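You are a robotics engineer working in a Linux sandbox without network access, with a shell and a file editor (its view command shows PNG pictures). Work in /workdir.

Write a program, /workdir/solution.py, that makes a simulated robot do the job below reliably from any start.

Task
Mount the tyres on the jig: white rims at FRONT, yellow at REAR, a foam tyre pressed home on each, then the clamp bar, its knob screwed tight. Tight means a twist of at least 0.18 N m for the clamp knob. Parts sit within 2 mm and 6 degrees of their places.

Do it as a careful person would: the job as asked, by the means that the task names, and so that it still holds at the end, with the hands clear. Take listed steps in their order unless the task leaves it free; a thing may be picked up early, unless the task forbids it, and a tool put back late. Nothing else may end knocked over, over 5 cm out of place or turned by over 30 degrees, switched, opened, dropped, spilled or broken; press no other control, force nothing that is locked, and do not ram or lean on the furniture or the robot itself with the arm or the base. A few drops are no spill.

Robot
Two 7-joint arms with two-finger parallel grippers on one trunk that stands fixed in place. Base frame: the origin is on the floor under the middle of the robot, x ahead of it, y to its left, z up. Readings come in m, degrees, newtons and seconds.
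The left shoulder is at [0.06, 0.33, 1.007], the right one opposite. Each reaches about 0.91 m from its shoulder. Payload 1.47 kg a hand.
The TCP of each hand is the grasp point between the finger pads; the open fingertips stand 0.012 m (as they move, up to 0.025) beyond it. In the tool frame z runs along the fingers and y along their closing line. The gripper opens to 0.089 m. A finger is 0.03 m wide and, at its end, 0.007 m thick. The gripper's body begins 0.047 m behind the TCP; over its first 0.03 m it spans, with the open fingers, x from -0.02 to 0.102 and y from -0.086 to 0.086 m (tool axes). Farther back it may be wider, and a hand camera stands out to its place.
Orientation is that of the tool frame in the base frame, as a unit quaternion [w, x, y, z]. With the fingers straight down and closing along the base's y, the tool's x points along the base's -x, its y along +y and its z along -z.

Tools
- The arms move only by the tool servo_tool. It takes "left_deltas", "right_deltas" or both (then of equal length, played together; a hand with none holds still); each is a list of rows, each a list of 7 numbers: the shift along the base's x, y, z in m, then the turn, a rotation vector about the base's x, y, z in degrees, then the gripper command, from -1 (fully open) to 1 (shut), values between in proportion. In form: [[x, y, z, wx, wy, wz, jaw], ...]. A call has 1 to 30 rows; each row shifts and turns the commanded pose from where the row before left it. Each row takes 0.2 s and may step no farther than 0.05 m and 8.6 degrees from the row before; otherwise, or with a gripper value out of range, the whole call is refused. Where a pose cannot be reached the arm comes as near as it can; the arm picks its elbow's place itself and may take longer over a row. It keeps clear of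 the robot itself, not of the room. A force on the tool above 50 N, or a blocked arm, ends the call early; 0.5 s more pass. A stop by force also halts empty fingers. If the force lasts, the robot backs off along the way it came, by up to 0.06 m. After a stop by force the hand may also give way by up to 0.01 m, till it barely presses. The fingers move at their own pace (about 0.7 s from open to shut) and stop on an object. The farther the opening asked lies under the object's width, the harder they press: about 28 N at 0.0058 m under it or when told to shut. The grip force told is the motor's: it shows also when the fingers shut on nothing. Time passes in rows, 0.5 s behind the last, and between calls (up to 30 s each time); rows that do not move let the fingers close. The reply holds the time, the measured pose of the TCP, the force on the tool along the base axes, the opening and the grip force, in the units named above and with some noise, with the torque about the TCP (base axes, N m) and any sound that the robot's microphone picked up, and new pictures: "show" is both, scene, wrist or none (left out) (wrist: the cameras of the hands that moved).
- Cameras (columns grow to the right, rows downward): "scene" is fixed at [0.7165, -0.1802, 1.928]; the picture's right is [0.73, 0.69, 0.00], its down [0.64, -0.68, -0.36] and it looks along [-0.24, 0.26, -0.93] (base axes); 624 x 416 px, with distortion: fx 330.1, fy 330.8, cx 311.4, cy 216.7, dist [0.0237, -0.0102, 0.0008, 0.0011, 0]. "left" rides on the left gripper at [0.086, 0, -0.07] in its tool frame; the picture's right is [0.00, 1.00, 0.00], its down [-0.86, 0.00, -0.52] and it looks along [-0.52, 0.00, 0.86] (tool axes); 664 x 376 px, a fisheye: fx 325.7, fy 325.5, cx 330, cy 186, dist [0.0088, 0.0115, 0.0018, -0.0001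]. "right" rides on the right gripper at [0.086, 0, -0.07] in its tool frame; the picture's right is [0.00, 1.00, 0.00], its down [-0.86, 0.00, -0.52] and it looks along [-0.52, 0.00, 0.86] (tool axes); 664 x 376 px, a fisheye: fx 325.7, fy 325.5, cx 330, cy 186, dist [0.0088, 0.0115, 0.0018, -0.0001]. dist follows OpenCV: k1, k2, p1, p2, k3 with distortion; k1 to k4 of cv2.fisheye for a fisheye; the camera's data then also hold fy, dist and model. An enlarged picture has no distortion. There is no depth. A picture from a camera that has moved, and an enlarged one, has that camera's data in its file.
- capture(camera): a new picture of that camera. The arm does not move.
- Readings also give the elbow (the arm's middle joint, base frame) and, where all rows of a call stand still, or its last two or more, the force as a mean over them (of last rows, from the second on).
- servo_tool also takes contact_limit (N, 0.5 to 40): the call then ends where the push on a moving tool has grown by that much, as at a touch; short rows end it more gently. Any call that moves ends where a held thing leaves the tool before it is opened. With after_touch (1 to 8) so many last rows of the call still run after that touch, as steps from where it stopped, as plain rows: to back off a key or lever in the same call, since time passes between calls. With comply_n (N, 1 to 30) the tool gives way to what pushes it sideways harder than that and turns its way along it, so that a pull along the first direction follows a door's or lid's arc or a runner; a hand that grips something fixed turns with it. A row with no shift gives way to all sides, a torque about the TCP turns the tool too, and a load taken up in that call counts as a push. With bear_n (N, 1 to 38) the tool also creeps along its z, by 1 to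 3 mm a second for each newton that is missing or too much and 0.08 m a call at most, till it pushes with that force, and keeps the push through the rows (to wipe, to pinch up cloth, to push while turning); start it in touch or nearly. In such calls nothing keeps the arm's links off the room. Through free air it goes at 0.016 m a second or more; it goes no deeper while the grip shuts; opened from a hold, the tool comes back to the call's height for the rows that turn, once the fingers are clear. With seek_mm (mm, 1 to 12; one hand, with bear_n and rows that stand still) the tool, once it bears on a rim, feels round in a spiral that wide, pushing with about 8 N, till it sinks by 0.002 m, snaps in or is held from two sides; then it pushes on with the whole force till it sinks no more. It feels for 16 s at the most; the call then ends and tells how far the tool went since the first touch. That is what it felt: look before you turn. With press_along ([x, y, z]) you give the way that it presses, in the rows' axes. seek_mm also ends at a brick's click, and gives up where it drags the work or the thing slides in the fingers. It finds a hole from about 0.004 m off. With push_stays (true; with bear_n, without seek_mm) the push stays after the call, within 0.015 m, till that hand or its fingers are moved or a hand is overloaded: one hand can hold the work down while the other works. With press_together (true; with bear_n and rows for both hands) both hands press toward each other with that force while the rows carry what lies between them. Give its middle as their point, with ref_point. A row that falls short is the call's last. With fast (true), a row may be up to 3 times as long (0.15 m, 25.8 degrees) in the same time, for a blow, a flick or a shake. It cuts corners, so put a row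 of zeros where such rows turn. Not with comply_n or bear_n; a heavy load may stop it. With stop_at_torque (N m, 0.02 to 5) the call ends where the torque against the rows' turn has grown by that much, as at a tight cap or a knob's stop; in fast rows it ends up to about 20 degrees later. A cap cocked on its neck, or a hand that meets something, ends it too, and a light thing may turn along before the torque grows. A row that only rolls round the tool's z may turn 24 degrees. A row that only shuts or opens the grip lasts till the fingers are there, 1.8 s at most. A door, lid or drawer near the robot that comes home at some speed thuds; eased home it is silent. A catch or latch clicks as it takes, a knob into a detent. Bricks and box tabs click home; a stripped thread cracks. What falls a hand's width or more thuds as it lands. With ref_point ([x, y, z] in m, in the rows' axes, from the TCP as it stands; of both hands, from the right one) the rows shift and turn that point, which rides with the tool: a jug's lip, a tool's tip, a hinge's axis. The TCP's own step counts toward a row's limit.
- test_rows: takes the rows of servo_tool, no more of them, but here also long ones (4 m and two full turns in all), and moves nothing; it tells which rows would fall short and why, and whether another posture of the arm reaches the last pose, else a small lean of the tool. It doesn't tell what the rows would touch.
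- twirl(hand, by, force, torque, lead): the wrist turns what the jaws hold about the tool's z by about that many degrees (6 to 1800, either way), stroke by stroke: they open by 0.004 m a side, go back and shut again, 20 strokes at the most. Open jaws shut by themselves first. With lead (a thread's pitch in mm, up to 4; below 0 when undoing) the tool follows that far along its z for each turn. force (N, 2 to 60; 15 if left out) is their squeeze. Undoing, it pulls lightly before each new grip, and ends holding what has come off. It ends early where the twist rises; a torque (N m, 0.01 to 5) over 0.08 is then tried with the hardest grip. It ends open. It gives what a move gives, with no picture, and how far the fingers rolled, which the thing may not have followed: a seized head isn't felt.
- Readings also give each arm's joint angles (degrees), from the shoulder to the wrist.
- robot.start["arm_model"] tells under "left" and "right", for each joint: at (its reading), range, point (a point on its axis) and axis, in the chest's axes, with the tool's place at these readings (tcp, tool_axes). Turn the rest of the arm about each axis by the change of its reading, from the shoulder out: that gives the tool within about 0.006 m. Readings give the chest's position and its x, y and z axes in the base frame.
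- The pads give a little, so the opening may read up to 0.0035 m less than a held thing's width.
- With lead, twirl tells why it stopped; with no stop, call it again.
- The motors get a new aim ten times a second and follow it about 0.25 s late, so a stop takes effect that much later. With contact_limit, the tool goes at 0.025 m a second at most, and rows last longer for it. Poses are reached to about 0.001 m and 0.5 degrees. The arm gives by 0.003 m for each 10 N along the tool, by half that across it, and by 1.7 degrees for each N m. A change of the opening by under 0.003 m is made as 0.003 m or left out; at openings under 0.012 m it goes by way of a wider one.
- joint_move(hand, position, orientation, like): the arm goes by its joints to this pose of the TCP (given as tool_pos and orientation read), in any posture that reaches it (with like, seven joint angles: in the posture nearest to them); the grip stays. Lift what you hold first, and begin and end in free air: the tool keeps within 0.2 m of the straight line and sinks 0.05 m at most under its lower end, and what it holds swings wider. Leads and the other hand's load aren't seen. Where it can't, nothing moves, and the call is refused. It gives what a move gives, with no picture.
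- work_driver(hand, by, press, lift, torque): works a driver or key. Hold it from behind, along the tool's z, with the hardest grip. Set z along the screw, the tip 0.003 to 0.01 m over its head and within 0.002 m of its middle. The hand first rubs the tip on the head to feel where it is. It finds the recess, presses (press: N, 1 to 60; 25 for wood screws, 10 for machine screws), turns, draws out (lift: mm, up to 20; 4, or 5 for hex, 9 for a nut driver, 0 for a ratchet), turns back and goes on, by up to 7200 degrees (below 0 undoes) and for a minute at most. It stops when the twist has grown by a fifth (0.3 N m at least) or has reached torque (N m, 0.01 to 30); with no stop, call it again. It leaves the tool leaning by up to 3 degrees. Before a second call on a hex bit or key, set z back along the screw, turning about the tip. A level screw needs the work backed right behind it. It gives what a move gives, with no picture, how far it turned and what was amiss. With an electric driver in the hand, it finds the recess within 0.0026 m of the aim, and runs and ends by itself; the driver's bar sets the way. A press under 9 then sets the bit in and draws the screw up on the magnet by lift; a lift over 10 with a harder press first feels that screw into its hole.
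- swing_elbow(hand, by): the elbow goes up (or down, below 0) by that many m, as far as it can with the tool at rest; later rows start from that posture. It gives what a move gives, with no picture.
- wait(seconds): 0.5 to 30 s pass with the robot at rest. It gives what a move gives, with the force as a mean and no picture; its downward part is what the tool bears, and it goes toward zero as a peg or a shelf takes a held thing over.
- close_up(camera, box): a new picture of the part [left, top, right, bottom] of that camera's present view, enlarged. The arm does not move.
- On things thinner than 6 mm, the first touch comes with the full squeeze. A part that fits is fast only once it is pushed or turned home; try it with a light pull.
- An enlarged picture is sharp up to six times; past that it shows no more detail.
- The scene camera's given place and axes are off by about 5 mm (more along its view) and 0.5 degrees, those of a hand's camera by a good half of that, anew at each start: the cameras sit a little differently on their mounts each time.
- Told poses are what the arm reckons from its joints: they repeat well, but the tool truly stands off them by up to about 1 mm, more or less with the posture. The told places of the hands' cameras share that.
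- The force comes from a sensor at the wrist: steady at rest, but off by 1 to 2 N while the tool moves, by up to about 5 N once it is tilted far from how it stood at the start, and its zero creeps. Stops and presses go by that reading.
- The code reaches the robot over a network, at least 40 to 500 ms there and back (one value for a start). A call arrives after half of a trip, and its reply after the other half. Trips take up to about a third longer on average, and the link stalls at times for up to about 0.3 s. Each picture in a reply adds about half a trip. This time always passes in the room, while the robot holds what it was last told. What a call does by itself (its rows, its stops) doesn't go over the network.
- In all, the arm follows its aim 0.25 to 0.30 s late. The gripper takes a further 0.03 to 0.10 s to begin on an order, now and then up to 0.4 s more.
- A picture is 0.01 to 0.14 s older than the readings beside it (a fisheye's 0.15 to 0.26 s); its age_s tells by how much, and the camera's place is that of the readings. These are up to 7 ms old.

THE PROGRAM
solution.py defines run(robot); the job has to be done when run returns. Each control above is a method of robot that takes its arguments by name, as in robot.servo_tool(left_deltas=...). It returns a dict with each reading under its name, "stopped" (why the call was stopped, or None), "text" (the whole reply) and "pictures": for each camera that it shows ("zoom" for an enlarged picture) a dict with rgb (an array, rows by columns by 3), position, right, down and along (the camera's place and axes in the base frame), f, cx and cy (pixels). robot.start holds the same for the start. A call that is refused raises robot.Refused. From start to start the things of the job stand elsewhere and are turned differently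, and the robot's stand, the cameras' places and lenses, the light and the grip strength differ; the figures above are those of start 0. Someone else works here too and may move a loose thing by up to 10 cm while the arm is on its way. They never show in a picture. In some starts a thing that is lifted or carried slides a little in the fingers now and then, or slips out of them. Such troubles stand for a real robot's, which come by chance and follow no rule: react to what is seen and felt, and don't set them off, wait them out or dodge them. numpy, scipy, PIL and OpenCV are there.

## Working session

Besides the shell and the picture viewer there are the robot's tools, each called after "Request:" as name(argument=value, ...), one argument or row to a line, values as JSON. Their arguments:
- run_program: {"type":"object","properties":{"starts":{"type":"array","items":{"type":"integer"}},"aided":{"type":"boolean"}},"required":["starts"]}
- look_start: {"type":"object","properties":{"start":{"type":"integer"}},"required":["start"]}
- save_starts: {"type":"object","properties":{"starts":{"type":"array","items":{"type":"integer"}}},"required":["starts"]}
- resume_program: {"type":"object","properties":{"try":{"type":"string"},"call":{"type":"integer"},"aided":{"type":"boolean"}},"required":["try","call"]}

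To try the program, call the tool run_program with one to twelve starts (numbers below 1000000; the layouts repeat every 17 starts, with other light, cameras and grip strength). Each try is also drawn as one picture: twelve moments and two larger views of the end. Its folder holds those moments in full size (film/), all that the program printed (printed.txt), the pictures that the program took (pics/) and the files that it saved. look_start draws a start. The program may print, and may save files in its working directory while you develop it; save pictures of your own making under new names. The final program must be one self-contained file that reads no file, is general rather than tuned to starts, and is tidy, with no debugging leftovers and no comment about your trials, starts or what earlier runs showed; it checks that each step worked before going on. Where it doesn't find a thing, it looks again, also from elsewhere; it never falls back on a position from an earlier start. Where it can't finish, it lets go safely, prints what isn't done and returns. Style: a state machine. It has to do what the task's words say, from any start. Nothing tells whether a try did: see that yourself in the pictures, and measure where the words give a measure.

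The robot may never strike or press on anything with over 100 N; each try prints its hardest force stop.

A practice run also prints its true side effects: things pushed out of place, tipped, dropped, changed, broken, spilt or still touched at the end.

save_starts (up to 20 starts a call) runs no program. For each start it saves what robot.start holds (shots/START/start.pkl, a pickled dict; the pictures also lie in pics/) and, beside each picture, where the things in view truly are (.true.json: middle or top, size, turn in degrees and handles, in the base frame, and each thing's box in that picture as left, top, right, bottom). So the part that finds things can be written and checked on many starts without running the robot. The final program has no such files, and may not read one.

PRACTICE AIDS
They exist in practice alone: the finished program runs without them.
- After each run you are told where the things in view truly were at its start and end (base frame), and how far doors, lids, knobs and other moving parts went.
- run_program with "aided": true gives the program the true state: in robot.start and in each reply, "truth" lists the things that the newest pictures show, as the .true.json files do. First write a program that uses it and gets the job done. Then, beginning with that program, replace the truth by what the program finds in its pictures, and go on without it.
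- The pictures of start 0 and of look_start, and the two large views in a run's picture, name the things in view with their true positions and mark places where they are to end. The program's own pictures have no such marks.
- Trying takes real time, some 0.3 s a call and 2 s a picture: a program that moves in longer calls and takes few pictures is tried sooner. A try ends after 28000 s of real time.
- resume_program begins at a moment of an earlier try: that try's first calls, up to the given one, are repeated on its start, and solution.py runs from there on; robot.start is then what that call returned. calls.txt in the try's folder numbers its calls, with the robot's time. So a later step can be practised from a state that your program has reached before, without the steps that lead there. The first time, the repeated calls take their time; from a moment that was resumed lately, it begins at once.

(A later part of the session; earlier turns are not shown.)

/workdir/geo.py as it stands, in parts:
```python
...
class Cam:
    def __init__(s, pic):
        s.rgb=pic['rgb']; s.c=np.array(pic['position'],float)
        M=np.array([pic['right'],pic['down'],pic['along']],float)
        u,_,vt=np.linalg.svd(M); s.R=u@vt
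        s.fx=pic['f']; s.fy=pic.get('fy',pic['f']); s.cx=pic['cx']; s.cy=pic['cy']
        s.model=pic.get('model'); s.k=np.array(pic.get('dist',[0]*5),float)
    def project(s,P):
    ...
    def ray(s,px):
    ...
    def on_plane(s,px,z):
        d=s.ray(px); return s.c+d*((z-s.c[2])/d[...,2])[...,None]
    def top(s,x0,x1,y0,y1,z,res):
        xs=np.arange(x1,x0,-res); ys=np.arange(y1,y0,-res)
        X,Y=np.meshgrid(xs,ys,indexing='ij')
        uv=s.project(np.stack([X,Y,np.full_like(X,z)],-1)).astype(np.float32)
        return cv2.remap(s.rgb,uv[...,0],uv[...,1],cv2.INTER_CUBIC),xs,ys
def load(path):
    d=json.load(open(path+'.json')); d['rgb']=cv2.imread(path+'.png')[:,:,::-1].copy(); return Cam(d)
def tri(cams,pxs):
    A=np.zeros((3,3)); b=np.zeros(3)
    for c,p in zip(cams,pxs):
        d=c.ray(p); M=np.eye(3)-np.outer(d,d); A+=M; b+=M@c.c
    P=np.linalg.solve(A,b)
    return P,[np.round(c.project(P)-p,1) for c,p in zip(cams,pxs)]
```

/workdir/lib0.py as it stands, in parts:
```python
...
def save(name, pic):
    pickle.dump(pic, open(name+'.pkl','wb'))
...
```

View /workdir/v/a.png

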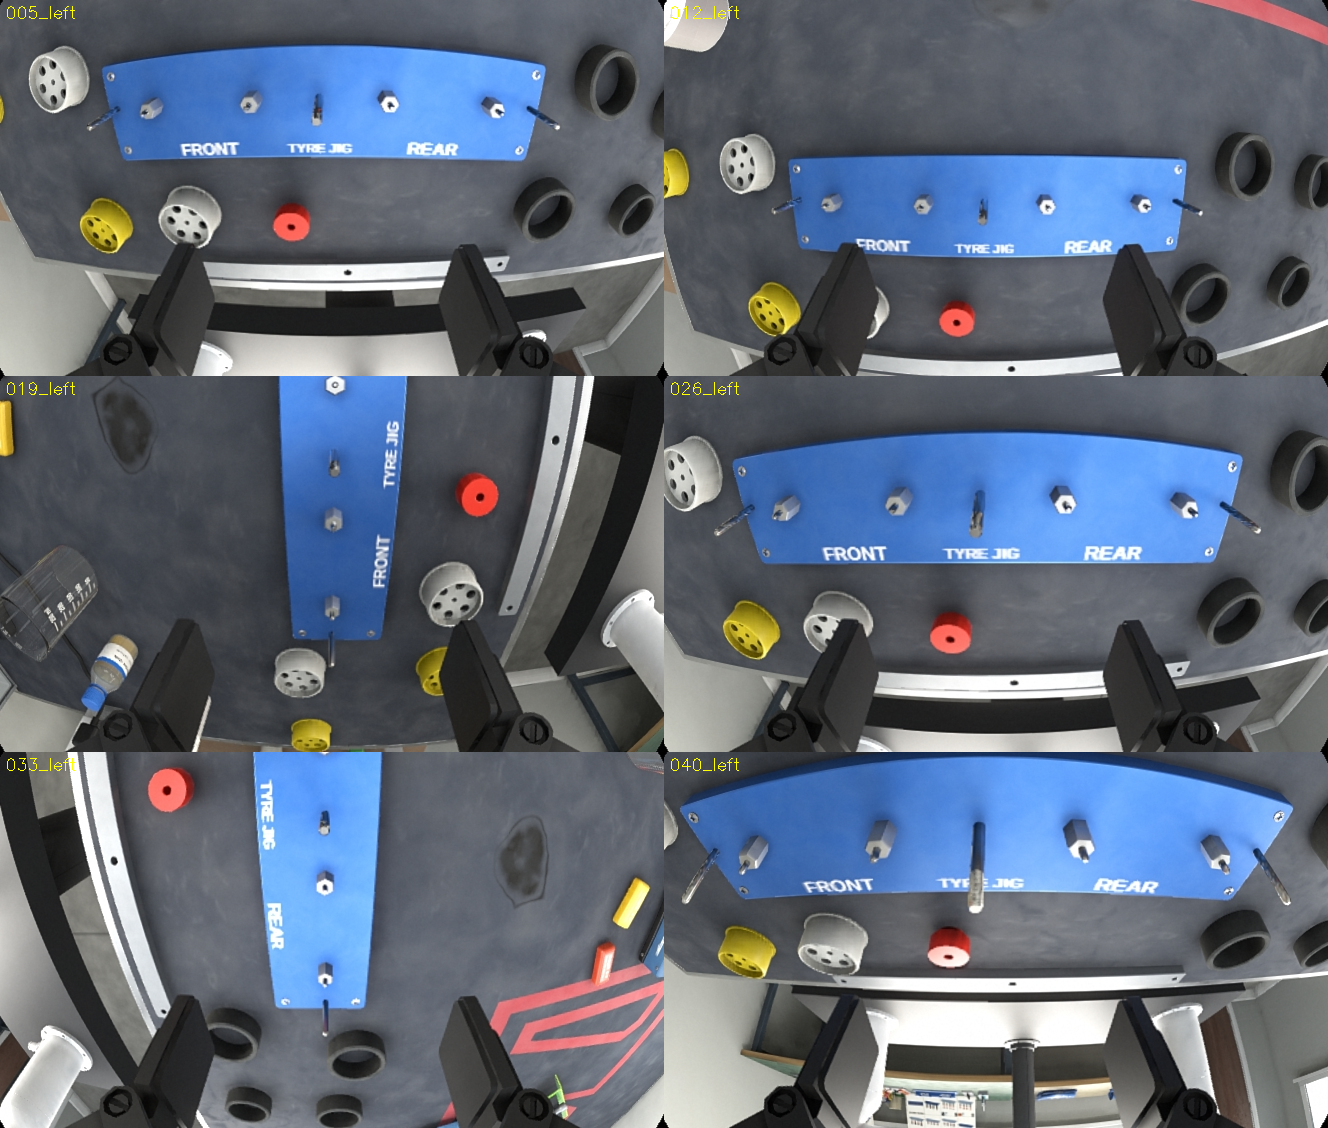

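View /workdir/v/b.png

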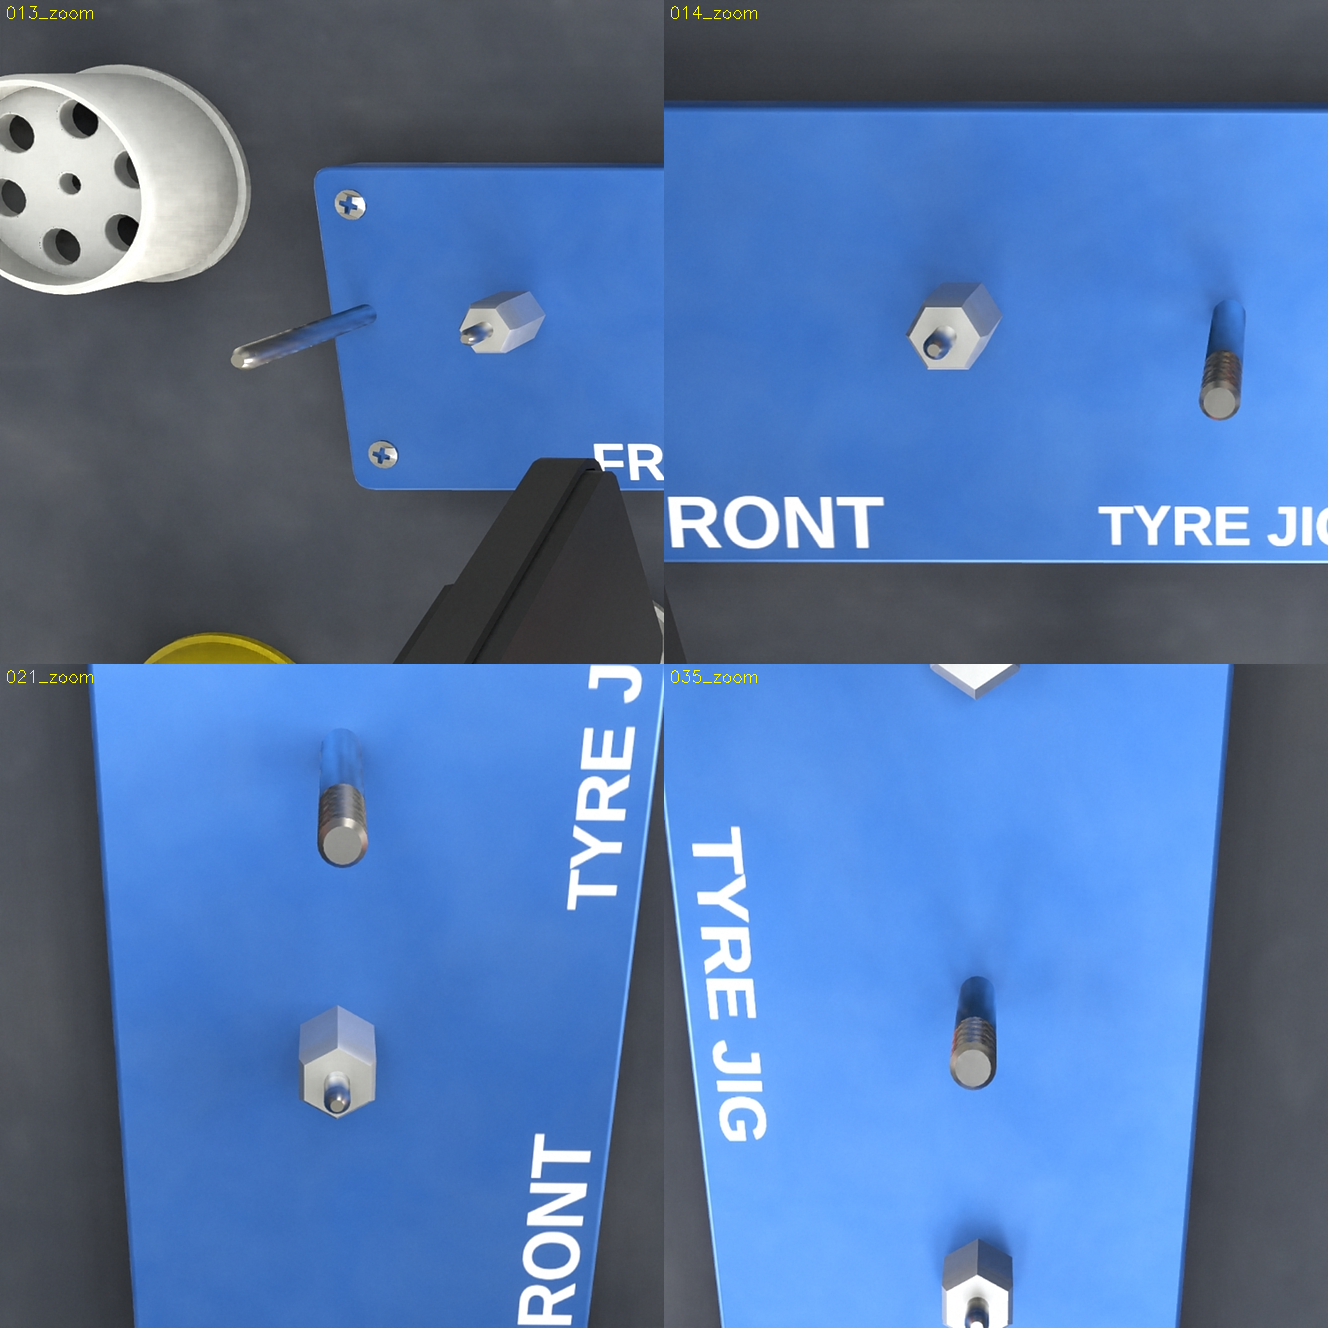

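```bash
cd /workdir; cat > t3.py <<'EOF'
from geo import *
P='runs/003_start3/pics/'
ims=[]
for n in ('005_left','012_left','040_left'):
    c=load(P+n)
    im,xs,ys=c.top(0.587-0.06,0.587+0.06,0.074-0.19,0.074+0.19,0.832,0.0003)
    ims.append(im[:,:,::-1])
cv2.imwrite('v/a.png',np.vstack(ims))
# zoom vs base consistency
c=load(P+'012_left'); z=load(P+'014_zoom')
for z in ('013_zoom','014_zoom','015_zoom','016_zoom'):
    z=load(P+z)
    g=np.stack(np.meshgrid(np.arange(664.),np.arange(664.)),-1)
    uv=c.project(z.c+z.ray(g)).astype(np.float32)
    w=cv2.remap(c.rgb,uv[...,0],uv[...,1],cv2.INTER_CUBIC)[...,0].astype(np.float32)
    a=cv2.GaussianBlur(z.rgb[...,0].astype(np.float32),(0,0),3)
    M=np.eye(2,3,dtype=np.float32)
    cc,M=cv2.findTransformECC(a,w,M,cv2.MOTION_AFFINE,(3,100,1e-6),None,3)
    print(z.fx,z.cx,z.cy,cc,M@[332,332,1]-[332,332],M[:,:2].ravel(),z.c-c.c)
EOF
python3 t3.py
```

```text
1020.1 1053.9 264.6 0.9892297941526756 [-2.63978842 -1.82874419] [ 1.0016314e+00 -1.8206548e-03 -9.5440255e-04  1.0007962e+00] [0. 0. 0.]
1437.4 604.8 243.9 0.9625420261222912 [-2.42155231 -3.42320302] [ 0.99797827 -0.00500625  0.00154223  1.0014933 ] [0. 0. 0.]
1441.5 68.1 243.9 0.9652735798199193 [-2.64805139 -3.36474258] [ 1.0023061e+00 -2.2079977e-03 -6.1961776e-04  1.0039196e+00] [0. 0. 0.]
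1027.8 -385.9 264.5 0.984768507495548 [-1.31968955 -2.01596377] [1.0010021  0.00113636 0.00122432 1.0009973 ] [0. 0. 0.]
```

View /workdir/v/a.png

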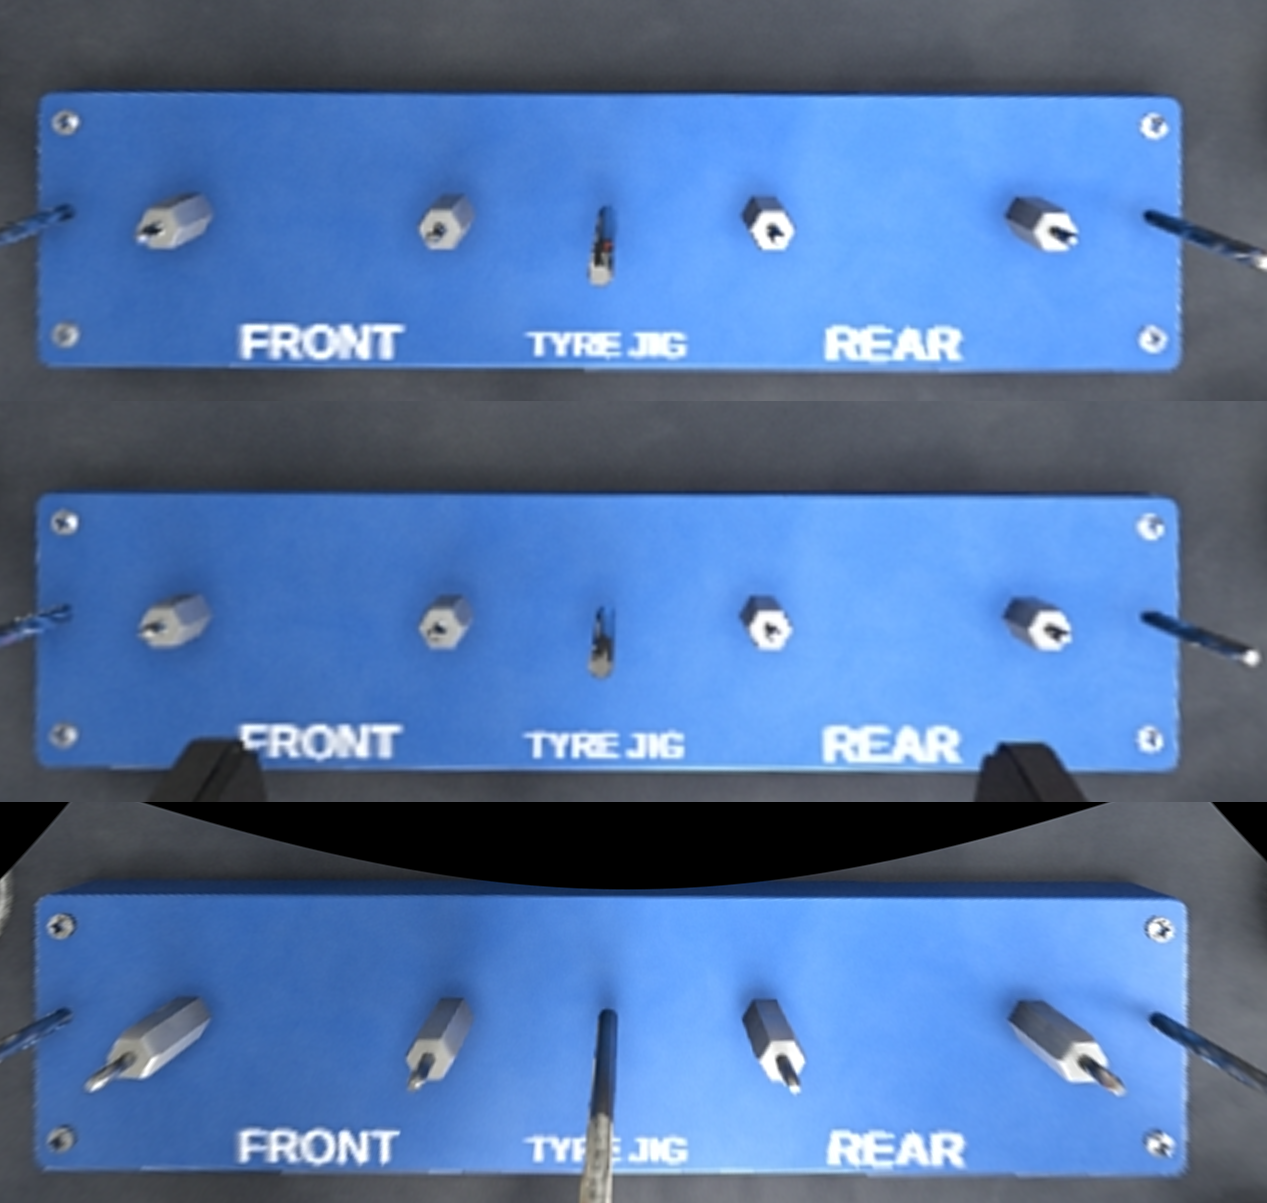

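```bash
cd /workdir; sed -i "s/s.cx=pic\['cx'\]; s.cy=pic\['cy'\]/o=0.75 if pic.get('model')=='fisheye' else 0.5; s.cx=pic['cx']-o; s.cy=pic['cy']-o/" geo.py; cat > t4.py <<'EOF'
from geo import *
from scipy.optimize import least_squares
np.set_printoptions(precision=2,suppress=True,linewidth=170)
P='runs/003_start3/pics/'
groups=[(6,7,8,9),(13,14,15,16),(20,21,22,23),(27,28,29,30),(34,35,36,37),(41,42,43,44)]
J=np.array([0.587,0.074,0.832]); res=0.0001
obs=[]
for gi,g in enumerate(groups):
    for n in g:
        c=load(P+f'{n:03d}_zoom')
        im,xs,ys=c.top(J[0]-0.045,J[0]+0.045,J[1]-0.175,J[1]+0.18,J[2],res)
        f=im.astype(np.float32); valid=cv2.erode((f.sum(2)>0).astype(np.uint8),np.ones((9,9)))
        ch=(f[...,2]-f[...,0])/(f[...,2]+f[...,0]+1)
        bg=np.median(ch[(ch>0.25)]) if (ch>0.25).any() else 0.5
        m=((ch<bg*0.45)&(f.sum(2)>0)).astype(np.uint8)
        k,l,st,ce=cv2.connectedComponentsWithStats(m)
        for i in range(1,k):
            x,y,w,h,a=st[i]
            if a<250 or w>110 or h>110: continue
            mm=(l==i)
            if (valid[mm]==0).any(): continue
            X=xs[0]-ce[i][1]*res-J[0]; Y=ys[0]-ce[i][0]*res-J[1]
            if abs(Y-0.003)>0.15 and abs(X)>0.025:
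                cnt=max(cv2.findContours(mm.astype(np.uint8),0,1)[0],key=len); hull=cv2.convexHull(cnt); M=cv2.moments(hull)
                if abs(M['m00']/(np.pi*40**2)-1)>0.15: continue
                X=xs[0]-M['m01']/M['m00']*res-J[0]; Y=ys[0]-M['m10']/M['m00']*res-J[1]
            elif X>-0.027: continue
            obs.append((gi,n,c,np.array([X,Y]),a,c.project(J+[X,Y,0])))
pickle.dump(obs,open('obs3.pkl','wb'))
for gi in range(6):
    print(gi,[(round(o[3][0]*1e3,1),round(o[3][1]*1e3,1),int(o[4]/100)) for o in sorted([o for o in obs if o[0]==gi],key=lambda o:-o[3][1])])
EOF
python3 t4.py | sed 's/np.float64//g'
```

```text
0 [((-41.4), (113.8), 34), ((-41.5), (104.3), 43), ((-41.4), (93.5), 36), ((-41.8), (83.2), 41), ((-40.7), (73.7), 25), ((-42.6), (14.1), 23), ((-42.5), (7.2), 20), ((-42.4), (-3.5), 10), ((-42.4), (-3.6), 11), ((-42.7), (-6.7), 8), ((-42.1), (-11.2), 15), ((-44.5), (-13.9), 4), ((-41.9), (-63.2), 41), ((-41.8), (-72.9), 34), ((-42.3), (-83.5), 26), ((-42.0), (-93.5), 40)]
1 [((-41.4), (104.6), 43), ((-41.3), (104.5), 45), ((-41.3), (93.8), 37), ((-41.7), (83.5), 42), ((-40.5), (74.0), 26), ((-42.5), (14.6), 24), ((-42.3), (7.8), 18), ((-42.4), (7.7), 20), ((-42.2), (-3.1), 10), ((-42.2), (-3.1), 11), ((-42.6), (-6.3), 8), ((-42.6), (-6.3), 9), ((-42.0), (-10.7), 15), ((-44.3), (-13.5), 4), ((-41.8), (-62.6), 43), ((-41.6), (-72.1), 34), ((-42.2), (-82.8), 28), ((-41.8), (-92.8), 42)]
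2 [((-39.9), (114.7), 38), ((-40.2), (104.8), 54), ((-40.3), (104.8), 54), ((-40.5), (94.0), 50), ((-40.6), (83.6), 54), ((-39.4), (74.1), 31), ((-41.3), (14.4), 32), ((-41.2), (14.4), 32), ((-41.2), (14.4), 32), ((-41.4), (7.5), 27), ((-41.4), (7.4), 28), ((-41.4), (7.4), 28), ((-41.7), (-2.8), 19), ((-41.7), (-2.8), 19), ((-41.4), (-6.5), 12), ((-41.4), (-6.5), 12), ((-41.6), (-11.8), 31), ((-41.6), (-11.8), 31)]
3 [((-41.5), (93.9), 35), ((-41.9), (83.7), 40), ((-40.8), (74.2), 26), ((-42.7), (14.6), 22), ((-42.9), (-6.4), 7), ((-42.3), (-11.0), 14), ((-44.6), (-13.7), 3), ((-42.1), (-63.1), 38), ((-42.0), (-72.8), 32), ((-42.4), (-83.4), 23), ((-42.1), (-93.5), 37)]
4 [((-42.2), (12.4), 25), ((-42.2), (12.4), 26), ((-42.0), (5.6), 20), ((-42.0), (5.5), 20), ((-42.0), (-5.4), 11), ((-42.0), (-5.4), 11), ((-42.0), (-5.4), 12), ((-42.4), (-8.5), 9), ((-42.3), (-8.5), 9), ((-42.3), (-8.6), 9), ((-41.7), (-12.9), 16), ((-41.7), (-12.9), 16), ((-41.7), (-12.9), 17), ((-43.9), (-15.9), 5), ((-43.9), (-16.0), 5), ((-43.9), (-16.0), 5), ((-41.5), (-65.0), 45), ((-41.2), (-74.5), 36), ((-42.1), (-85.2), 33), ((-41.5), (-95.2), 45)]
5 [((-41.7), (94.3), 33), ((-42.2), (85.9), 24), ((-41.9), (80.6), 13), ((-41.0), (74.4), 25), ((-42.2), (-63.8), 37), ((-42.2), (-73.5), 30), ((-42.5), (-84.2), 22), ((-42.2), (-94.4), 35)]
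```

```bash
cd /workdir; cat > t4.py <<'EOF'
from geo import *
from scipy.optimize import least_squares
from scipy.ndimage import map_coordinates
np.set_printoptions(precision=2,suppress=True,linewidth=170)
P='runs/003_start3/pics/'
groups=[(6,7,8,9),(13,14,15,16),(20,21,22,23),(27,28,29,30),(34,35,36,37),(41,42,43,44)]
J=np.array([0.5795,0.078,0.832]); res=0.0001
obs=[]
for gi,g in enumerate(groups):
    for n in g:
        c=load(P+f'{n:03d}_zoom')
        im,xs,ys=c.top(J[0]-0.042,J[0]+0.042,J[1]-0.175,J[1]+0.175,J[2],res)
        f=im.astype(np.float32); valid=cv2.erode((f.sum(2)>0).astype(np.uint8),np.ones((9,9)))
        blue=(f[...,2]-f[...,0])>60
        if not blue.any(): continue
        bg=np.median(f[...,0][blue])
        m=(f[...,0]>(bg+240)/2).astype(np.uint8)
        k,l,st,ce=cv2.connectedComponentsWithStats(m)
        for i in range(1,k):
            x,y,w,h,a=st[i]
            if a<400 or w>110 or h>110 or h<55: continue
            mm=(l==i)
            if (valid[mm]==0).any(): continue
            X=xs[0]-ce[i][1]*res-J[0]; Y=ys[0]-ce[i][0]*res-J[1]
            if abs(Y)>0.13 or X>-0.027: continue
            obs.append((gi,n,c,np.array([X,Y]),a,c.project(J+[X,Y,0]),'L',w,h))
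        for sx in (-1,1):
            for sy in (-1,1):
                ctr=np.array([(xs[0]-J[0]-sx*0.032)/res,(ys[0]-J[1]-sy*0.163)/res])
                i0,j0=ctr.astype(int); sub=f[max(i0-75,0):i0+75,max(j0-75,0):j0+75]
                if (sub.sum(2)==0).any(): continue
                ch=(sub[...,2]-sub[...,0])/(sub[...,2]+sub[...,0]+1)
                b=np.median(ch)
                if b<0.25: continue
                k,l,st,ce=cv2.connectedComponentsWithStats((ch<b*0.6).astype(np.uint8))
                for i in range(1,k):
                    cnt=max(cv2.findContours((l==i).astype(np.uint8),0,1)[0],key=len); M=cv2.moments(cv2.convexHull(cnt))
                    r=np.sqrt(M['m00']/np.pi)
                    if not 35<r<45 or abs(st[i][2]-st[i][3])>6: continue
                    X=xs[0]-(M['m01']/M['m00']+max(i0-75,0))*res-J[0]; Y=ys[0]-(M['m10']/M['m00']+max(j0-75,0))*res-J[1]
                    obs.append((gi,n,c,np.array([X,Y]),r*100,c.project(J+[X,Y,0]),'S',st[i][2],st[i][3]))
# cluster
ref=[]
for o in sorted(obs,key=lambda o:o[0]!=1):
    sh={4:-0.0019}.get(o[0],0)
    p=o[3]-[0,sh]
    if not any(np.linalg.norm(p-r)<0.0018+0.002*(o[6]=='S') for r in ref): ref.append(p)
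ref=np.array(sorted(ref,key=lambda r:-r[1])); print(ref*1e3)
idx=[int(np.argmin(np.linalg.norm(ref-(o[3]-[0,{4:-0.0019}.get(o[0],0)]),axis=1))) for o in obs]
import copy
def corr(c,x):
    c2=copy.copy(c); c2.c=c.c+c.R.T@x[:3]*1e-3; c2.R=Rot.from_rotvec(x[3:6],degrees=True).as_matrix()@c.R; return c2
def resid(x):
    pts=x[7:].reshape(-1,2)*1e-3; z=J[2]+x[6]*1e-3
    return np.r_[np.concatenate([(corr(o[2],x).on_plane(o[5],z)[:2]-J[:2]-pts[i])*1e3 for o,i in zip(obs,idx)]),x[:3]*0.02,x[3:6]*0.2]
r=least_squares(resid,np.r_[np.zeros(7),ref.ravel()*1e3],loss='soft_l1',f_scale=0.3)
print(r.x[:7]); pts=r.x[7:].reshape(-1,2)
for i,p in enumerate(pts): print(p,[ (int(o[4]/100)) for o,j in zip(obs,idx) if j==i])
e=r.fun[:-6].reshape(-1,2)
for gi in range(6):
    m=[o[0]==gi for o in obs]; print(gi,sum(m),e[m].mean(0),e[m].std(0))
np.save('mount3.npy',r.x[:7])
EOF
python3 t4.py | sed 's/np.float64//g'
```

```text
[[ -33.25  166.61]
 [  30.55  166.35]
 [ -33.44  109.81]
 [ -33.06  100.82]
 [ -35.04  100.49]
 [ -33.46   89.98]
 [ -35.4    89.77]
 [ -33.52   79.5 ]
 [ -35.49   79.4 ]
 [ -32.21   70.13]
 [ -34.2    70.03]
 [ -32.97   24.01]
 [ -33.2    17.43]
 [ -36.73   12.2 ]
 [ -36.02   10.53]
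 [ -33.92   10.45]
 [ -36.31    3.62]
 [ -34.16    3.48]
 [ -36.67   -6.53]
 [ -34.41   -6.74]
 [ -36.36  -10.33]
 [ -34.05  -10.53]
 [ -36.41  -15.49]
 [ -34.24  -15.8 ]
 [ -35.75  -66.63]
 [ -36.15  -76.18]
 [ -36.56  -86.78]
 [ -35.84  -96.82]
 [ -34.64 -159.65]
 [  29.25 -159.85]]
[ 1.01 -2.2  -0.07  0.2   0.02  0.24  0.01]
[-32.69 165.63] [37, 37, 36, 37]
[ 31.2  165.53] [37, 37, 37, 37]
[-33.36 108.95] [39, 30, 38]
[-33.91  99.05] [56, 54]
[-34.22  99.31] [54, 53]
[-34.24  88.24] [51]
[-34.52  88.68] [52, 51, 51, 50]
[-34.26  77.78] [55]
[-34.55  78.28] [56, 55, 55, 54]
[-32.92  68.43] [31]
[-33.23  68.93] [32, 31, 31, 31]
[-33.49  22.42] [18]
[-33.7   15.87] [18]
[-34.59  11.23] [18]
[-34.79   9.44] [33, 33, 33, 32, 33]
[-34.31   8.86] [32, 32, 31]
[-35.     2.52] [31, 30, 28, 28, 29]
[-34.53   1.94] [28, 29, 29]
[-35.36  -7.62] [21, 19, 20, 19, 19, 20, 20]
[-34.79  -8.22] [19, 19]
[-35.02 -11.38] [12, 13, 12, 12, 12, 13, 13]
[-34.41 -11.99] [12, 12]
[-35.15 -16.62] [32, 31, 31, 31, 32, 33]
[-34.59 -17.23] [32, 31]
[-34.22 -67.75] [60, 60, 59, 61, 60]
[-34.53 -77.3 ] [53, 53, 51, 53, 52]
[-34.92 -87.9 ] [48, 49, 47, 49, 46]
[-34.19 -97.93] [60, 60, 58, 60, 57]
[ -32.71 -160.76] [37, 37, 37, 37, 38]
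[  31.2  -160.54] [37, 37, 37, 37, 37]
0 19 [-0.05 -0.09] [0.08 0.14]
1 21 [ 0.08 -0.  ] [0.15 0.07]
2 22 [0.03 0.01] [0.1  0.06]
3 14 [-0.08  0.05] [0.05 0.06]
4 19 [-0.02  0.03] [0.04 0.08]
5 10 [ 0.09 -0.02] [0.09 0.12]
```

```bash
cd /workdir; cat > t5.py <<'EOF'
from geo import *
import copy
from scipy.optimize import least_squares
np.set_printoptions(precision=2,suppress=True,linewidth=170)
P='runs/003_start3/pics/'
def corr(c,x):
    c2=copy.copy(c); c2.c=c.c+c.R.T@x[:3]*1e-3; c2.R=Rot.from_rotvec(x[3:6],degrees=True).as_matrix()@c.R; return c2
groups=[(6,7,8,9),(13,14,15,16),(20,21,22,23),(27,28,29,30),(34,35,36,37),(41,42,43,44)]
x0=np.load('mount3.npy')
J=np.array([0.5795-0.00075,0.078+0.0025,0.832]); res=0.0001
obs=[]
for gi,g in enumerate(groups):
    for n in g:
        c0=load(P+f'{n:03d}_zoom'); c=corr(c0,x0)
        im,xs,ys=c.top(J[0]-0.042,J[0]+0.042,J[1]-0.175,J[1]+0.175,J[2],res)
        f=im.astype(np.float32); valid=cv2.erode((f.sum(2)>0).astype(np.uint8),np.ones((9,9)))
        blue=(f[...,2]-f[...,0])>60
        if not blue.any(): continue
        bg=np.median(f[...,0][blue])
        strip=f[720:800,:,0]; white=np.percentile(strip[valid[720:800]>0],99) if (valid[720:800]>0).any() else 255
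        m=(f[...,0]>(bg+white)/2).astype(np.uint8)
        k,l,st,ce=cv2.connectedComponentsWithStats(m)
        for i in range(1,k):
            x,y,w,h,a=st[i]
            if a<400 or w>110 or h>110 or h<55: continue
            mm=(l==i)
            if (valid[mm]==0).any(): continue
            X=xs[0]-ce[i][1]*res-J[0]; Y=ys[0]-ce[i][0]*res-J[1]
            if abs(Y)>0.13 or X>-0.027: continue
            obs.append((gi,n,c0,np.array([X,Y]),a,c.project(J+[X,Y,0]),'L',w,h))
        for sx in (-1,1):
            for sy in (-1,1):
                ctr=np.array([(xs[0]-J[0]-sx*0.032)/res,(ys[0]-J[1]-sy*0.163)/res])
                i0,j0=ctr.astype(int); sub=f[max(i0-75,0):i0+75,max(j0-75,0):j0+75]
                if (sub.sum(2)==0).any(): continue
                ch=(sub[...,2]-sub[...,0])/(sub[...,2]+sub[...,0]+1)
                b=np.median(ch)
                if b<0.25: continue
                k,l,st,ce=cv2.connectedComponentsWithStats((ch<b*0.6).astype(np.uint8))
                for i in range(1,k):
                    cnt=max(cv2.findContours((l==i).astype(np.uint8),0,1)[0],key=len); M=cv2.moments(cv2.convexHull(cnt))
                    r=np.sqrt(M['m00']/np.pi)
                    if not 35<r<45 or abs(st[i][2]-st[i][3])>6: continue
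                    X=xs[0]-(M['m01']/M['m00']+max(i0-75,0))*res-J[0]; Y=ys[0]-(M['m10']/M['m00']+max(j0-75,0))*res-J[1]
                    obs.append((gi,n,c0,np.array([X,Y]),r*100,c.project(J+[X,Y,0]),'S',st[i][2],st[i][3]))
ref=[]
for o in obs:
    if not any(np.linalg.norm(o[3]-r)<0.0015 for r in ref): ref.append(o[3])
ref=np.array(sorted(ref,key=lambda r:-r[1]))
idx=[int(np.argmin(np.linalg.norm(ref-o[3],axis=1))) for o in obs]
def resid(x):
    pts=x[7:].reshape(-1,2)*1e-3; z=J[2]+x[6]*1e-3
    return np.r_[np.concatenate([(corr(o[2],x).on_plane(o[5],z)[:2]-J[:2]-pts[i])*1e3 for o,i in zip(obs,idx)]),x[:3]*0.02,x[3:6]*0.2]
r=least_squares(resid,np.r_[x0,ref.ravel()*1e3],loss='soft_l1',f_scale=0.3)
print(r.x[:7]); pts=r.x[7:].reshape(-1,2)
sc=pts[np.abs(pts[:,1])>150]; ctr=sc.mean(0); d=sc[sc[:,1]>0].mean(0)-sc[sc[:,1]<0].mean(0); L=np.linalg.norm(d); d/=L
print('centre',J[:2]*1e3+ctr,'dir',np.degrees(np.arctan2(-d[0],d[1])),L)
for i,p in enumerate(pts): print(np.array([(p-ctr)@[d[1],-d[0]],(p-ctr)@d]),[ (int(o[4]/100),int(o[7]),int(o[8])) for o,j in zip(obs,idx) if j==i][:7])
e=r.fun[:-6].reshape(-1,2)
for gi in range(6):
    m=[o[0]==gi for o in obs]; print(gi,sum(m),e[m].mean(0),e[m].std(0))
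np.save('mount3b.npy',r.x[:7])
C=np.r_[J[:2]+ctr*1e-3,J[2]+r.x[6]*1e-3]
ims=[]
for n,y0 in ((41,0.105),(42,0.0),(43,-0.06),(44,-0.175)):
    c=corr(load(P+f'{n:03d}_zoom'),r.x)
    if n==42: y0=-0.012
    Y,Z=np.meshgrid(np.arange(y0+0.07,y0,-0.0002),np.arange(0.065,-0.005,-0.0001))
    uv=c.project(C+np.stack([Y*d[0],Y*d[1],Z],-1)).astype(np.float32)
    im=cv2.remap(c.rgb,uv[...,0],uv[...,1],cv2.INTER_CUBIC)[:,:,::-1].copy()
    for z in range(0,65,5):
        v=int((0.065-z/1000)/0.0001); cv2.line(im,(0,v),(350,v),(0,255,255),1); cv2.putText(im,str(z),(2,v-2),0,0.4,(0,255,255))
    for y in range(-180,181,10):
        u=int(round((y0+0.07-y/1000)/0.0002)); cv2.line(im,(u,0),(u,700),(0,255,0),1); cv2.putText(im,str(y),(u+2,690),0,0.4,(0,255,0))
    ims.append(im[:700,:350])
cv2.imwrite('v/a.png',np.hstack(ims))
EOF
python3 t5.py | sed 's/np.float64//g'
```

```text
[ 1.72 -1.47  0.47  0.07  0.13  0.27  0.96]
centre [578.78  80.43] dir 0.02437164061520887 324.3098605507688
[-31.79 162.2 ] [(37, 75, 75), (37, 75, 75), (37, 76, 75), (37, 76, 76), (37, 77, 77)]
[ 31.79 162.11] [(37, 76, 75), (37, 76, 74), (37, 77, 75), (37, 76, 75), (37, 78, 74)]
[-32.55 105.81] [(38, 73, 98), (29, 74, 73), (38, 74, 98)]
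[-33.16  96.1 ] [(54, 90, 98), (52, 89, 97), (54, 90, 98), (53, 90, 97)]
[-33.49  85.42] [(51, 99, 100), (50, 99, 100), (51, 100, 101), (50, 99, 101), (49, 99, 100)]
[-33.51  75.05] [(55, 85, 98), (54, 85, 98), (54, 85, 97), (54, 84, 97), (53, 85, 98)]
[-32.2   65.77] [(31, 85, 98), (31, 84, 98), (31, 85, 97), (30, 85, 97), (31, 84, 98)]
[-32.78  20.02] [(17, 63, 73), (17, 63, 74)]
[-33.04  13.52] [(18, 66, 75), (18, 66, 74)]
[-33.41   8.36] [(17, 35, 75)]
[-33.68   6.65] [(32, 68, 74), (32, 68, 74), (31, 67, 73), (31, 67, 74), (31, 67, 73), (31, 67, 73), (31, 68, 74)]
[-33.89  -0.2 ] [(30, 62, 74), (29, 61, 74), (27, 60, 72), (28, 60, 74), (29, 61, 74), (28, 61, 73), (29, 61, 74)]
[-34.24 -10.27] [(20, 52, 77), (19, 51, 75), (20, 51, 76), (19, 51, 75), (19, 51, 75), (19, 51, 75), (19, 52, 76)]
[-33.89 -14.01] [(12, 18, 73), (13, 18, 74), (12, 17, 73), (12, 17, 74), (12, 17, 73), (12, 18, 73), (12, 17, 74)]
[-34.02 -19.22] [(31, 73, 77), (31, 72, 77), (31, 72, 77), (31, 72, 77), (31, 72, 77), (31, 73, 77), (31, 73, 77)]
[-33.16 -69.98] [(58, 93, 99), (59, 94, 100), (58, 93, 100), (60, 94, 100), (58, 93, 101)]
[-33.51 -79.44] [(51, 84, 99), (52, 85, 101), (50, 84, 100), (52, 84, 100), (50, 83, 99)]
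[-33.86 -89.97] [(47, 97, 100), (47, 98, 99), (46, 97, 99), (48, 98, 100), (45, 97, 99)]
[-33.16 -99.92] [(58, 93, 99), (59, 93, 100), (57, 93, 99), (59, 94, 100), (56, 92, 99)]
[  31.69 -162.12] [(36, 76, 74), (37, 77, 75), (37, 76, 74), (37, 76, 74), (37, 77, 74)]
[ -31.69 -162.19] [(37, 76, 76), (37, 76, 74), (37, 78, 74), (37, 78, 74), (37, 78, 75)]
0 19 [-0.19 -0.07] [0.07 0.08]
1 21 [0.13 0.02] [0.19 0.1 ]
2 24 [ 0.06 -0.04] [0.08 0.1 ]
3 14 [-0.2   0.01] [0.06 0.05]
4 19 [0.04 0.09] [0.03 0.1 ]
5 12 [0.13 0.01] [0.13 0.1 ]
```

View /workdir/v/a.png

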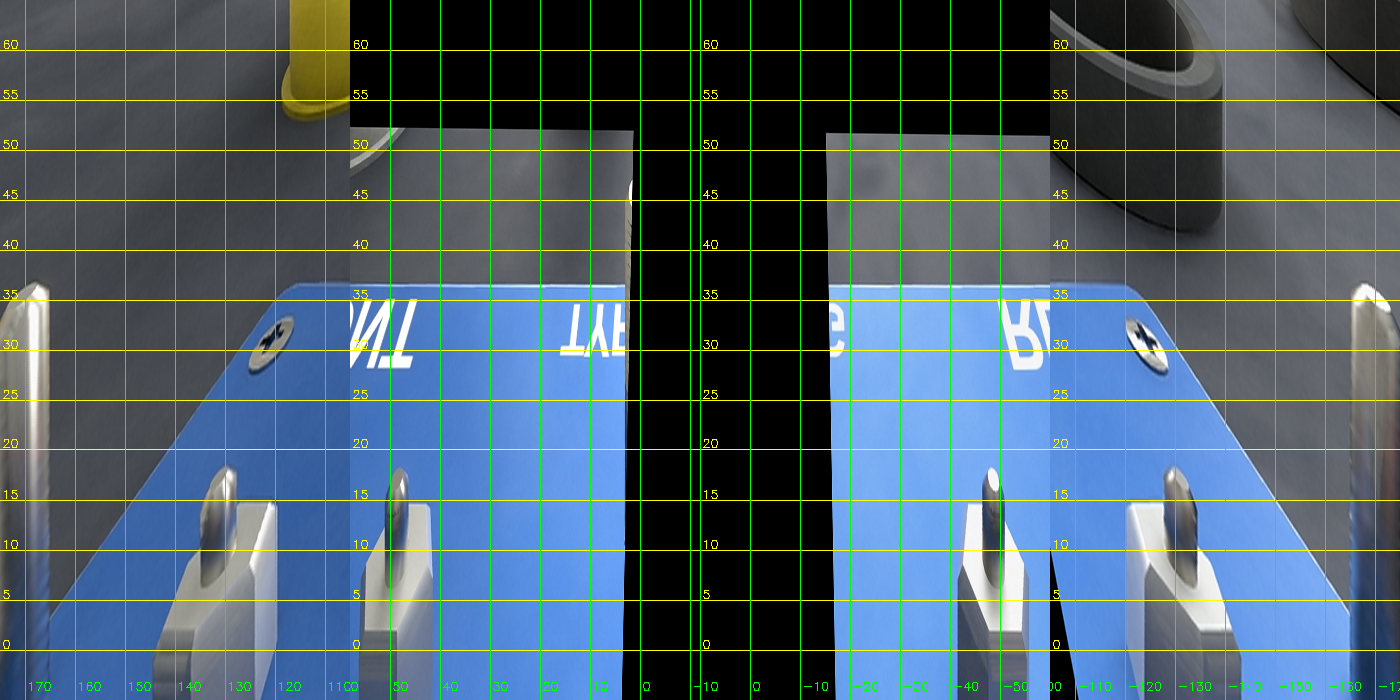

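```bash
cd /workdir; cat > t6.py <<'EOF'
from geo import *
import copy
np.set_printoptions(precision=2,suppress=True,linewidth=170)
P='runs/003_start3/pics/'
x=np.load('mount3b.npy')
def corr(c):
    c2=copy.copy(c); c2.c=c.c+c.R.T@x[:3]*1e-3; c2.R=Rot.from_rotvec(x[3:6],degrees=True).as_matrix()@c.R; return c2
C=np.array([0.57878,0.08043,0.83296])
Z=lambda n: corr(load(P+f'{n:03d}_zoom'))
def T(name,l):
    p,e=tri([Z(n) for n,_ in l],[np.array(q,float) for _,q in l]); print(name,(p-C)*1e3,e)
T('inner tip',[(14,(270,350)),(42,(254,409)),(21,(337,442))])
T('stud top',[(14,(555,401)),(21,(342,182)),(35,(309,404))])
T('guide tip',[(13,(238,361)),(41,(207,453))])
T('outer tip',[(13,(466,339)),(41,(457,391))])
ims=[]
for n,y0 in ((41,0.105),(42,0.0),(43,-0.06),(44,-0.175)):
    c=Z(n)
    Y,ZZ=np.meshgrid(np.arange(y0+0.07,y0,-0.0002),np.arange(0.065,-0.005,-0.0001))
    uv=c.project(C+np.stack([Y*0+0.006,Y,ZZ],-1)).astype(np.float32)
    im=cv2.remap(c.rgb,uv[...,0],uv[...,1],cv2.INTER_CUBIC)[:,:,::-1].copy()
    for z in range(0,65,5):
        v=int((0.065-z/1000)/0.0001); cv2.line(im,(0,v),(350,v),(0,255,255),1); cv2.putText(im,str(z),(2,v-2),0,0.4,(0,255,255))
    for y in range(-180,181,10):
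        u=int(round((y0+0.07-y/1000)/0.0002)); cv2.line(im,(u,0),(u,700),(0,255,0),1); cv2.putText(im,str(y),(u+2,690),0,0.4,(0,255,0))
    ims.append(im[:700,:350])
cv2.imwrite('v/a.png',np.hstack(ims))
# rim on the table
c=Z(49)
for nm,px,z in (('top L',(129,355),.846),('top R',(523,362),.846),('top inner L',(141,355),.846),('top inner R',(511,362),.846),('top far',(330,502),.846),('top near',(330,198),.846),('flange near',(330,82),.82),('flange near top',(330,88),.8215),('barrel near',(330,102),.8215)):
    print(nm,(c.on_plane(np.array(px,float),z+0.0005)-[0.481,0.198,0])*1e3)
for z in (0.838,0.839,0.840,0.841,0.842):
    print(z,[((c.on_plane(np.array(px,float),z+0.0005)-[0.481,0.198,0])*1e3)[:2] for px in ((327,331),(207,317),(443,342))])
EOF
python3 t6.py | sed 's/array//g'
```

```text
inner tip [ 4.56 45.99 22.12] [([0.2, 0.3]), ([-2.3,  0.3]), ([-0.1, -1.4])]
stud top [ 4.7  -0.17 49.04] [([-0.4,  0.5]), ([-1.4, -0.7]), ([-0.8, -0.1])]
guide tip [  4.45 161.92  39.49] [([0.3, 0.3]), ([-0.6, -0.2])]
outer tip [  4.12 124.69  21.34] [([1.3, 1. ]), ([-2.3, -0.7])]
top L [ -1.04  24.93 846.5 ]
top R [ -1.75 -24.98 846.5 ]
top inner L [ -1.02  23.41 846.5 ]
top inner R [ -1.76 -23.46 846.5 ]
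top far [-26.2   -0.46 846.5 ]
top near [ 21.9   -0.59 846.5 ]
flange near [ 25.16  -0.2  820.5 ]
flange near top [ 24.95  -0.22 822.  ]
barrel near [ 22.92  -0.21 822.  ]
0.838 [([-2.92,  0.  ]), ([-0.76, 15.9 ]), ([ -4.62, -15.55])]
0.839 [([-2.2 , -0.02]), ([-0.05, 15.75]), ([ -3.88, -15.45])]
0.84 [([-1.47, -0.04]), ([ 0.66, 15.6 ]), ([ -3.14, -15.34])]
0.841 [([-0.74, -0.06]), ([ 1.37, 15.45]), ([ -2.4 , -15.23])]
0.842 [([-0.01, -0.08]), ([ 2.08, 15.3 ]), ([ -1.66, -15.12])]
```

View /workdir/v/a.png

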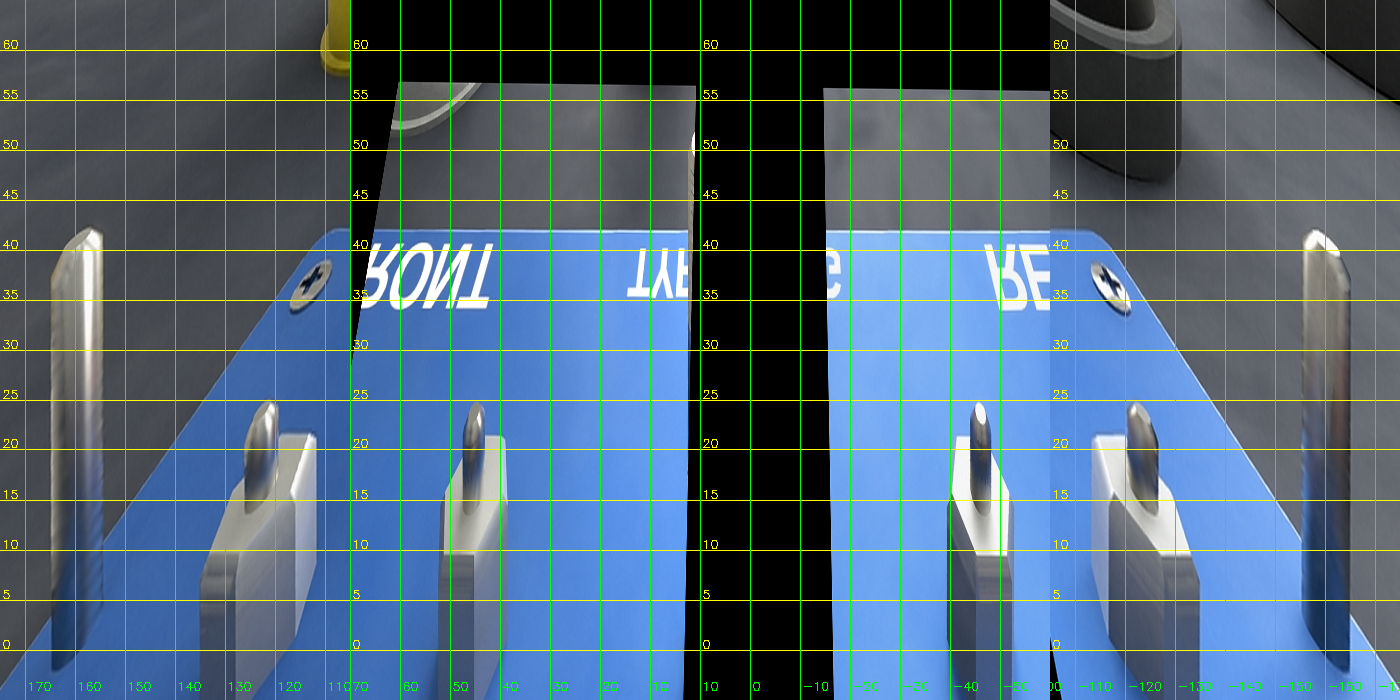

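```bash
cd /workdir; cat > t7.py <<'EOF'
exec(open('t5.py').read().split("def resid(x):")[0])
scr=[i for i,r in enumerate(ref) if abs(r[1])>0.15]
let=[i for i in range(len(ref)) if i not in scr]
def unpack(x):
    pts=np.zeros((len(ref),2))
    pts[let]=x[36:].reshape(-1,2); pts[scr]=np.sign(ref[scr])*[32,162]
    return x[:36].reshape(6,6),pts
def resid(x):
    po,pts=unpack(x)
    return np.r_[np.concatenate([(corr(o[2],po[o[0]]).on_plane(o[5],J[2])[:2]-J[:2])*1e3-pts[i] for o,i in zip(obs,idx)]),((po-x0[:6])*[.003,.003,.003,.03,.03,.03]).ravel()]
r=least_squares(resid,np.r_[np.tile(x0[:6],6),ref[let].ravel()*1e3],loss='soft_l1',f_scale=0.1)
po,pts=unpack(r.x); print(po); print(pts.round(2).tolist())
e=r.fun[:-36].reshape(-1,2)
for gi in range(6):
    m=[o[0]==gi for o in obs]; print(gi,sum(m),e[m].mean(0),e[m].std(0))
gof={n:gi for gi,g in enumerate(groups) for n in g}
Z=lambda n: corr(load(P+f'{n:03d}_zoom'),po[gof[n]])
def patch(n,cx,cy,z,h=0.009,res=0.00008):
    im,xs,ys=Z(n).top(J[0]+cx-h,J[0]+cx+h,J[1]+cy-h,J[1]+cy+h,J[2]+z,res)
    im=im[:224,:224,::-1].copy(); c=h/res
    return im,c
rows=[]
def hexa(im,c,af):
    a=np.radians(np.arange(6)*60); R=af/np.sqrt(3)/0.08
    cv2.polylines(im,[np.int32(np.stack([c+R*np.cos(a),c+R*np.sin(a)],1)*16)],True,(0,0,255),1,16,4)
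import sys
PX,HZ,YI,YO,YG,SZ,GZ=[float(a)*1e-3 for a in sys.argv[1:8]]
for items in ([(n,YI) for n in (7,14,21,28,42)],[(n,-YI) for n in (8,15,36,29,43)],[(n,YO) for n in (6,13,20,27,41)],[(n,-YO) for n in (9,16,37,30,44)]):
    row=[]
    for n,y in items:
        im,c=patch(n,PX,y,HZ); hexa(im,c,10.4); row.append(im)
    rows.append(np.hstack(row))
for items,z,rr in (([(n,0) for n in (7,14,21,35,28)],SZ,2.1),([(6,YG),(13,YG),(41,YG),(16,-YG),(44,-YG)],GZ,1.4)):
    row=[]
    for n,y in items:
        im,c=patch(n,PX,y,z); cv2.circle(im,(int(c*16),int(c*16)),int(rr/0.08*16),(0,0,255),1,16,4); row.append(im)
    rows.append(np.hstack(row))
cv2.imwrite('v/a.png',np.vstack(rows))
def T(name,l):
    p,e=tri([Z(n) for n,_ in l],[np.array(q,float) for _,q in l]); print(name,(p-J)*1e3,e)
T('inner tip',[(14,(270,350)),(42,(254,409)),(21,(337,442))])
T('stud top',[(14,(555,401)),(21,(342,182)),(35,(309,404))])
T('guide tip',[(13,(238,361)),(41,(207,453))])
T('outer tip',[(13,(466,339)),(41,(457,391))])
EOF
python3 t7.py 4.5 15 46 124 162 49 40 | sed 's/array//g'
```

```text
[[ 0.7  -1.94  1.22  0.02 -0.01  0.21]
 [ 1.03 -1.64  1.46  0.09  0.03  0.23]
 [ 1.58 -0.62  1.72 -0.2   0.09  0.18]
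 [ 0.91 -2.09  1.25  0.06 -0.01  0.26]
 [ 1.12 -1.52  1.17 -0.07  0.01  0.22]
 [ 1.24 -2.75  1.05  0.26  0.09  0.22]]
[[-32.0, 162.0], [32.0, 162.0], [-32.5, 106.0], [-33.08, 96.24], [-33.42, 85.57], [-33.44, 75.23], [-32.14, 65.97], [-32.85, 20.35], [-33.12, 13.86], [-33.57, 8.59], [-33.69, 6.9], [-33.94, 0.04], [-34.27, -10.05], [-33.92, -13.81], [-34.04, -19.01], [-33.12, -69.79], [-33.48, -79.25], [-33.82, -89.79], [-33.12, -99.75], [32.0, -162.0], [-32.0, -162.0]]
0 19 [ 0.03 -0.  ] [0.15 0.04]
1 21 [ 0.05 -0.02] [0.23 0.1 ]
2 24 [0.02 0.  ] [0.13 0.02]
3 14 [ 0. -0.] [0.17 0.04]
4 19 [0.02 0.  ] [0.11 0.03]
5 12 [-0.03  0.  ] [0.11 0.16]
inner tip [ 4.56 46.25 22.09] [([-0.1,  0.1]), ([-2.7,  0.7]), ([-0., -2.])]
stud top [ 4.71  0.08 49.77] [([-0.4,  1.8]), ([-1.4, -1.6]), ([ 0.5, -1. ])]
guide tip [  4.46 162.11  39.23] [([0.3, 0.3]), ([-0.7, -0.2])]
outer tip [  4.11 124.84  21.17] [([1.4, 1. ]), ([-2.4, -0.7])]
```

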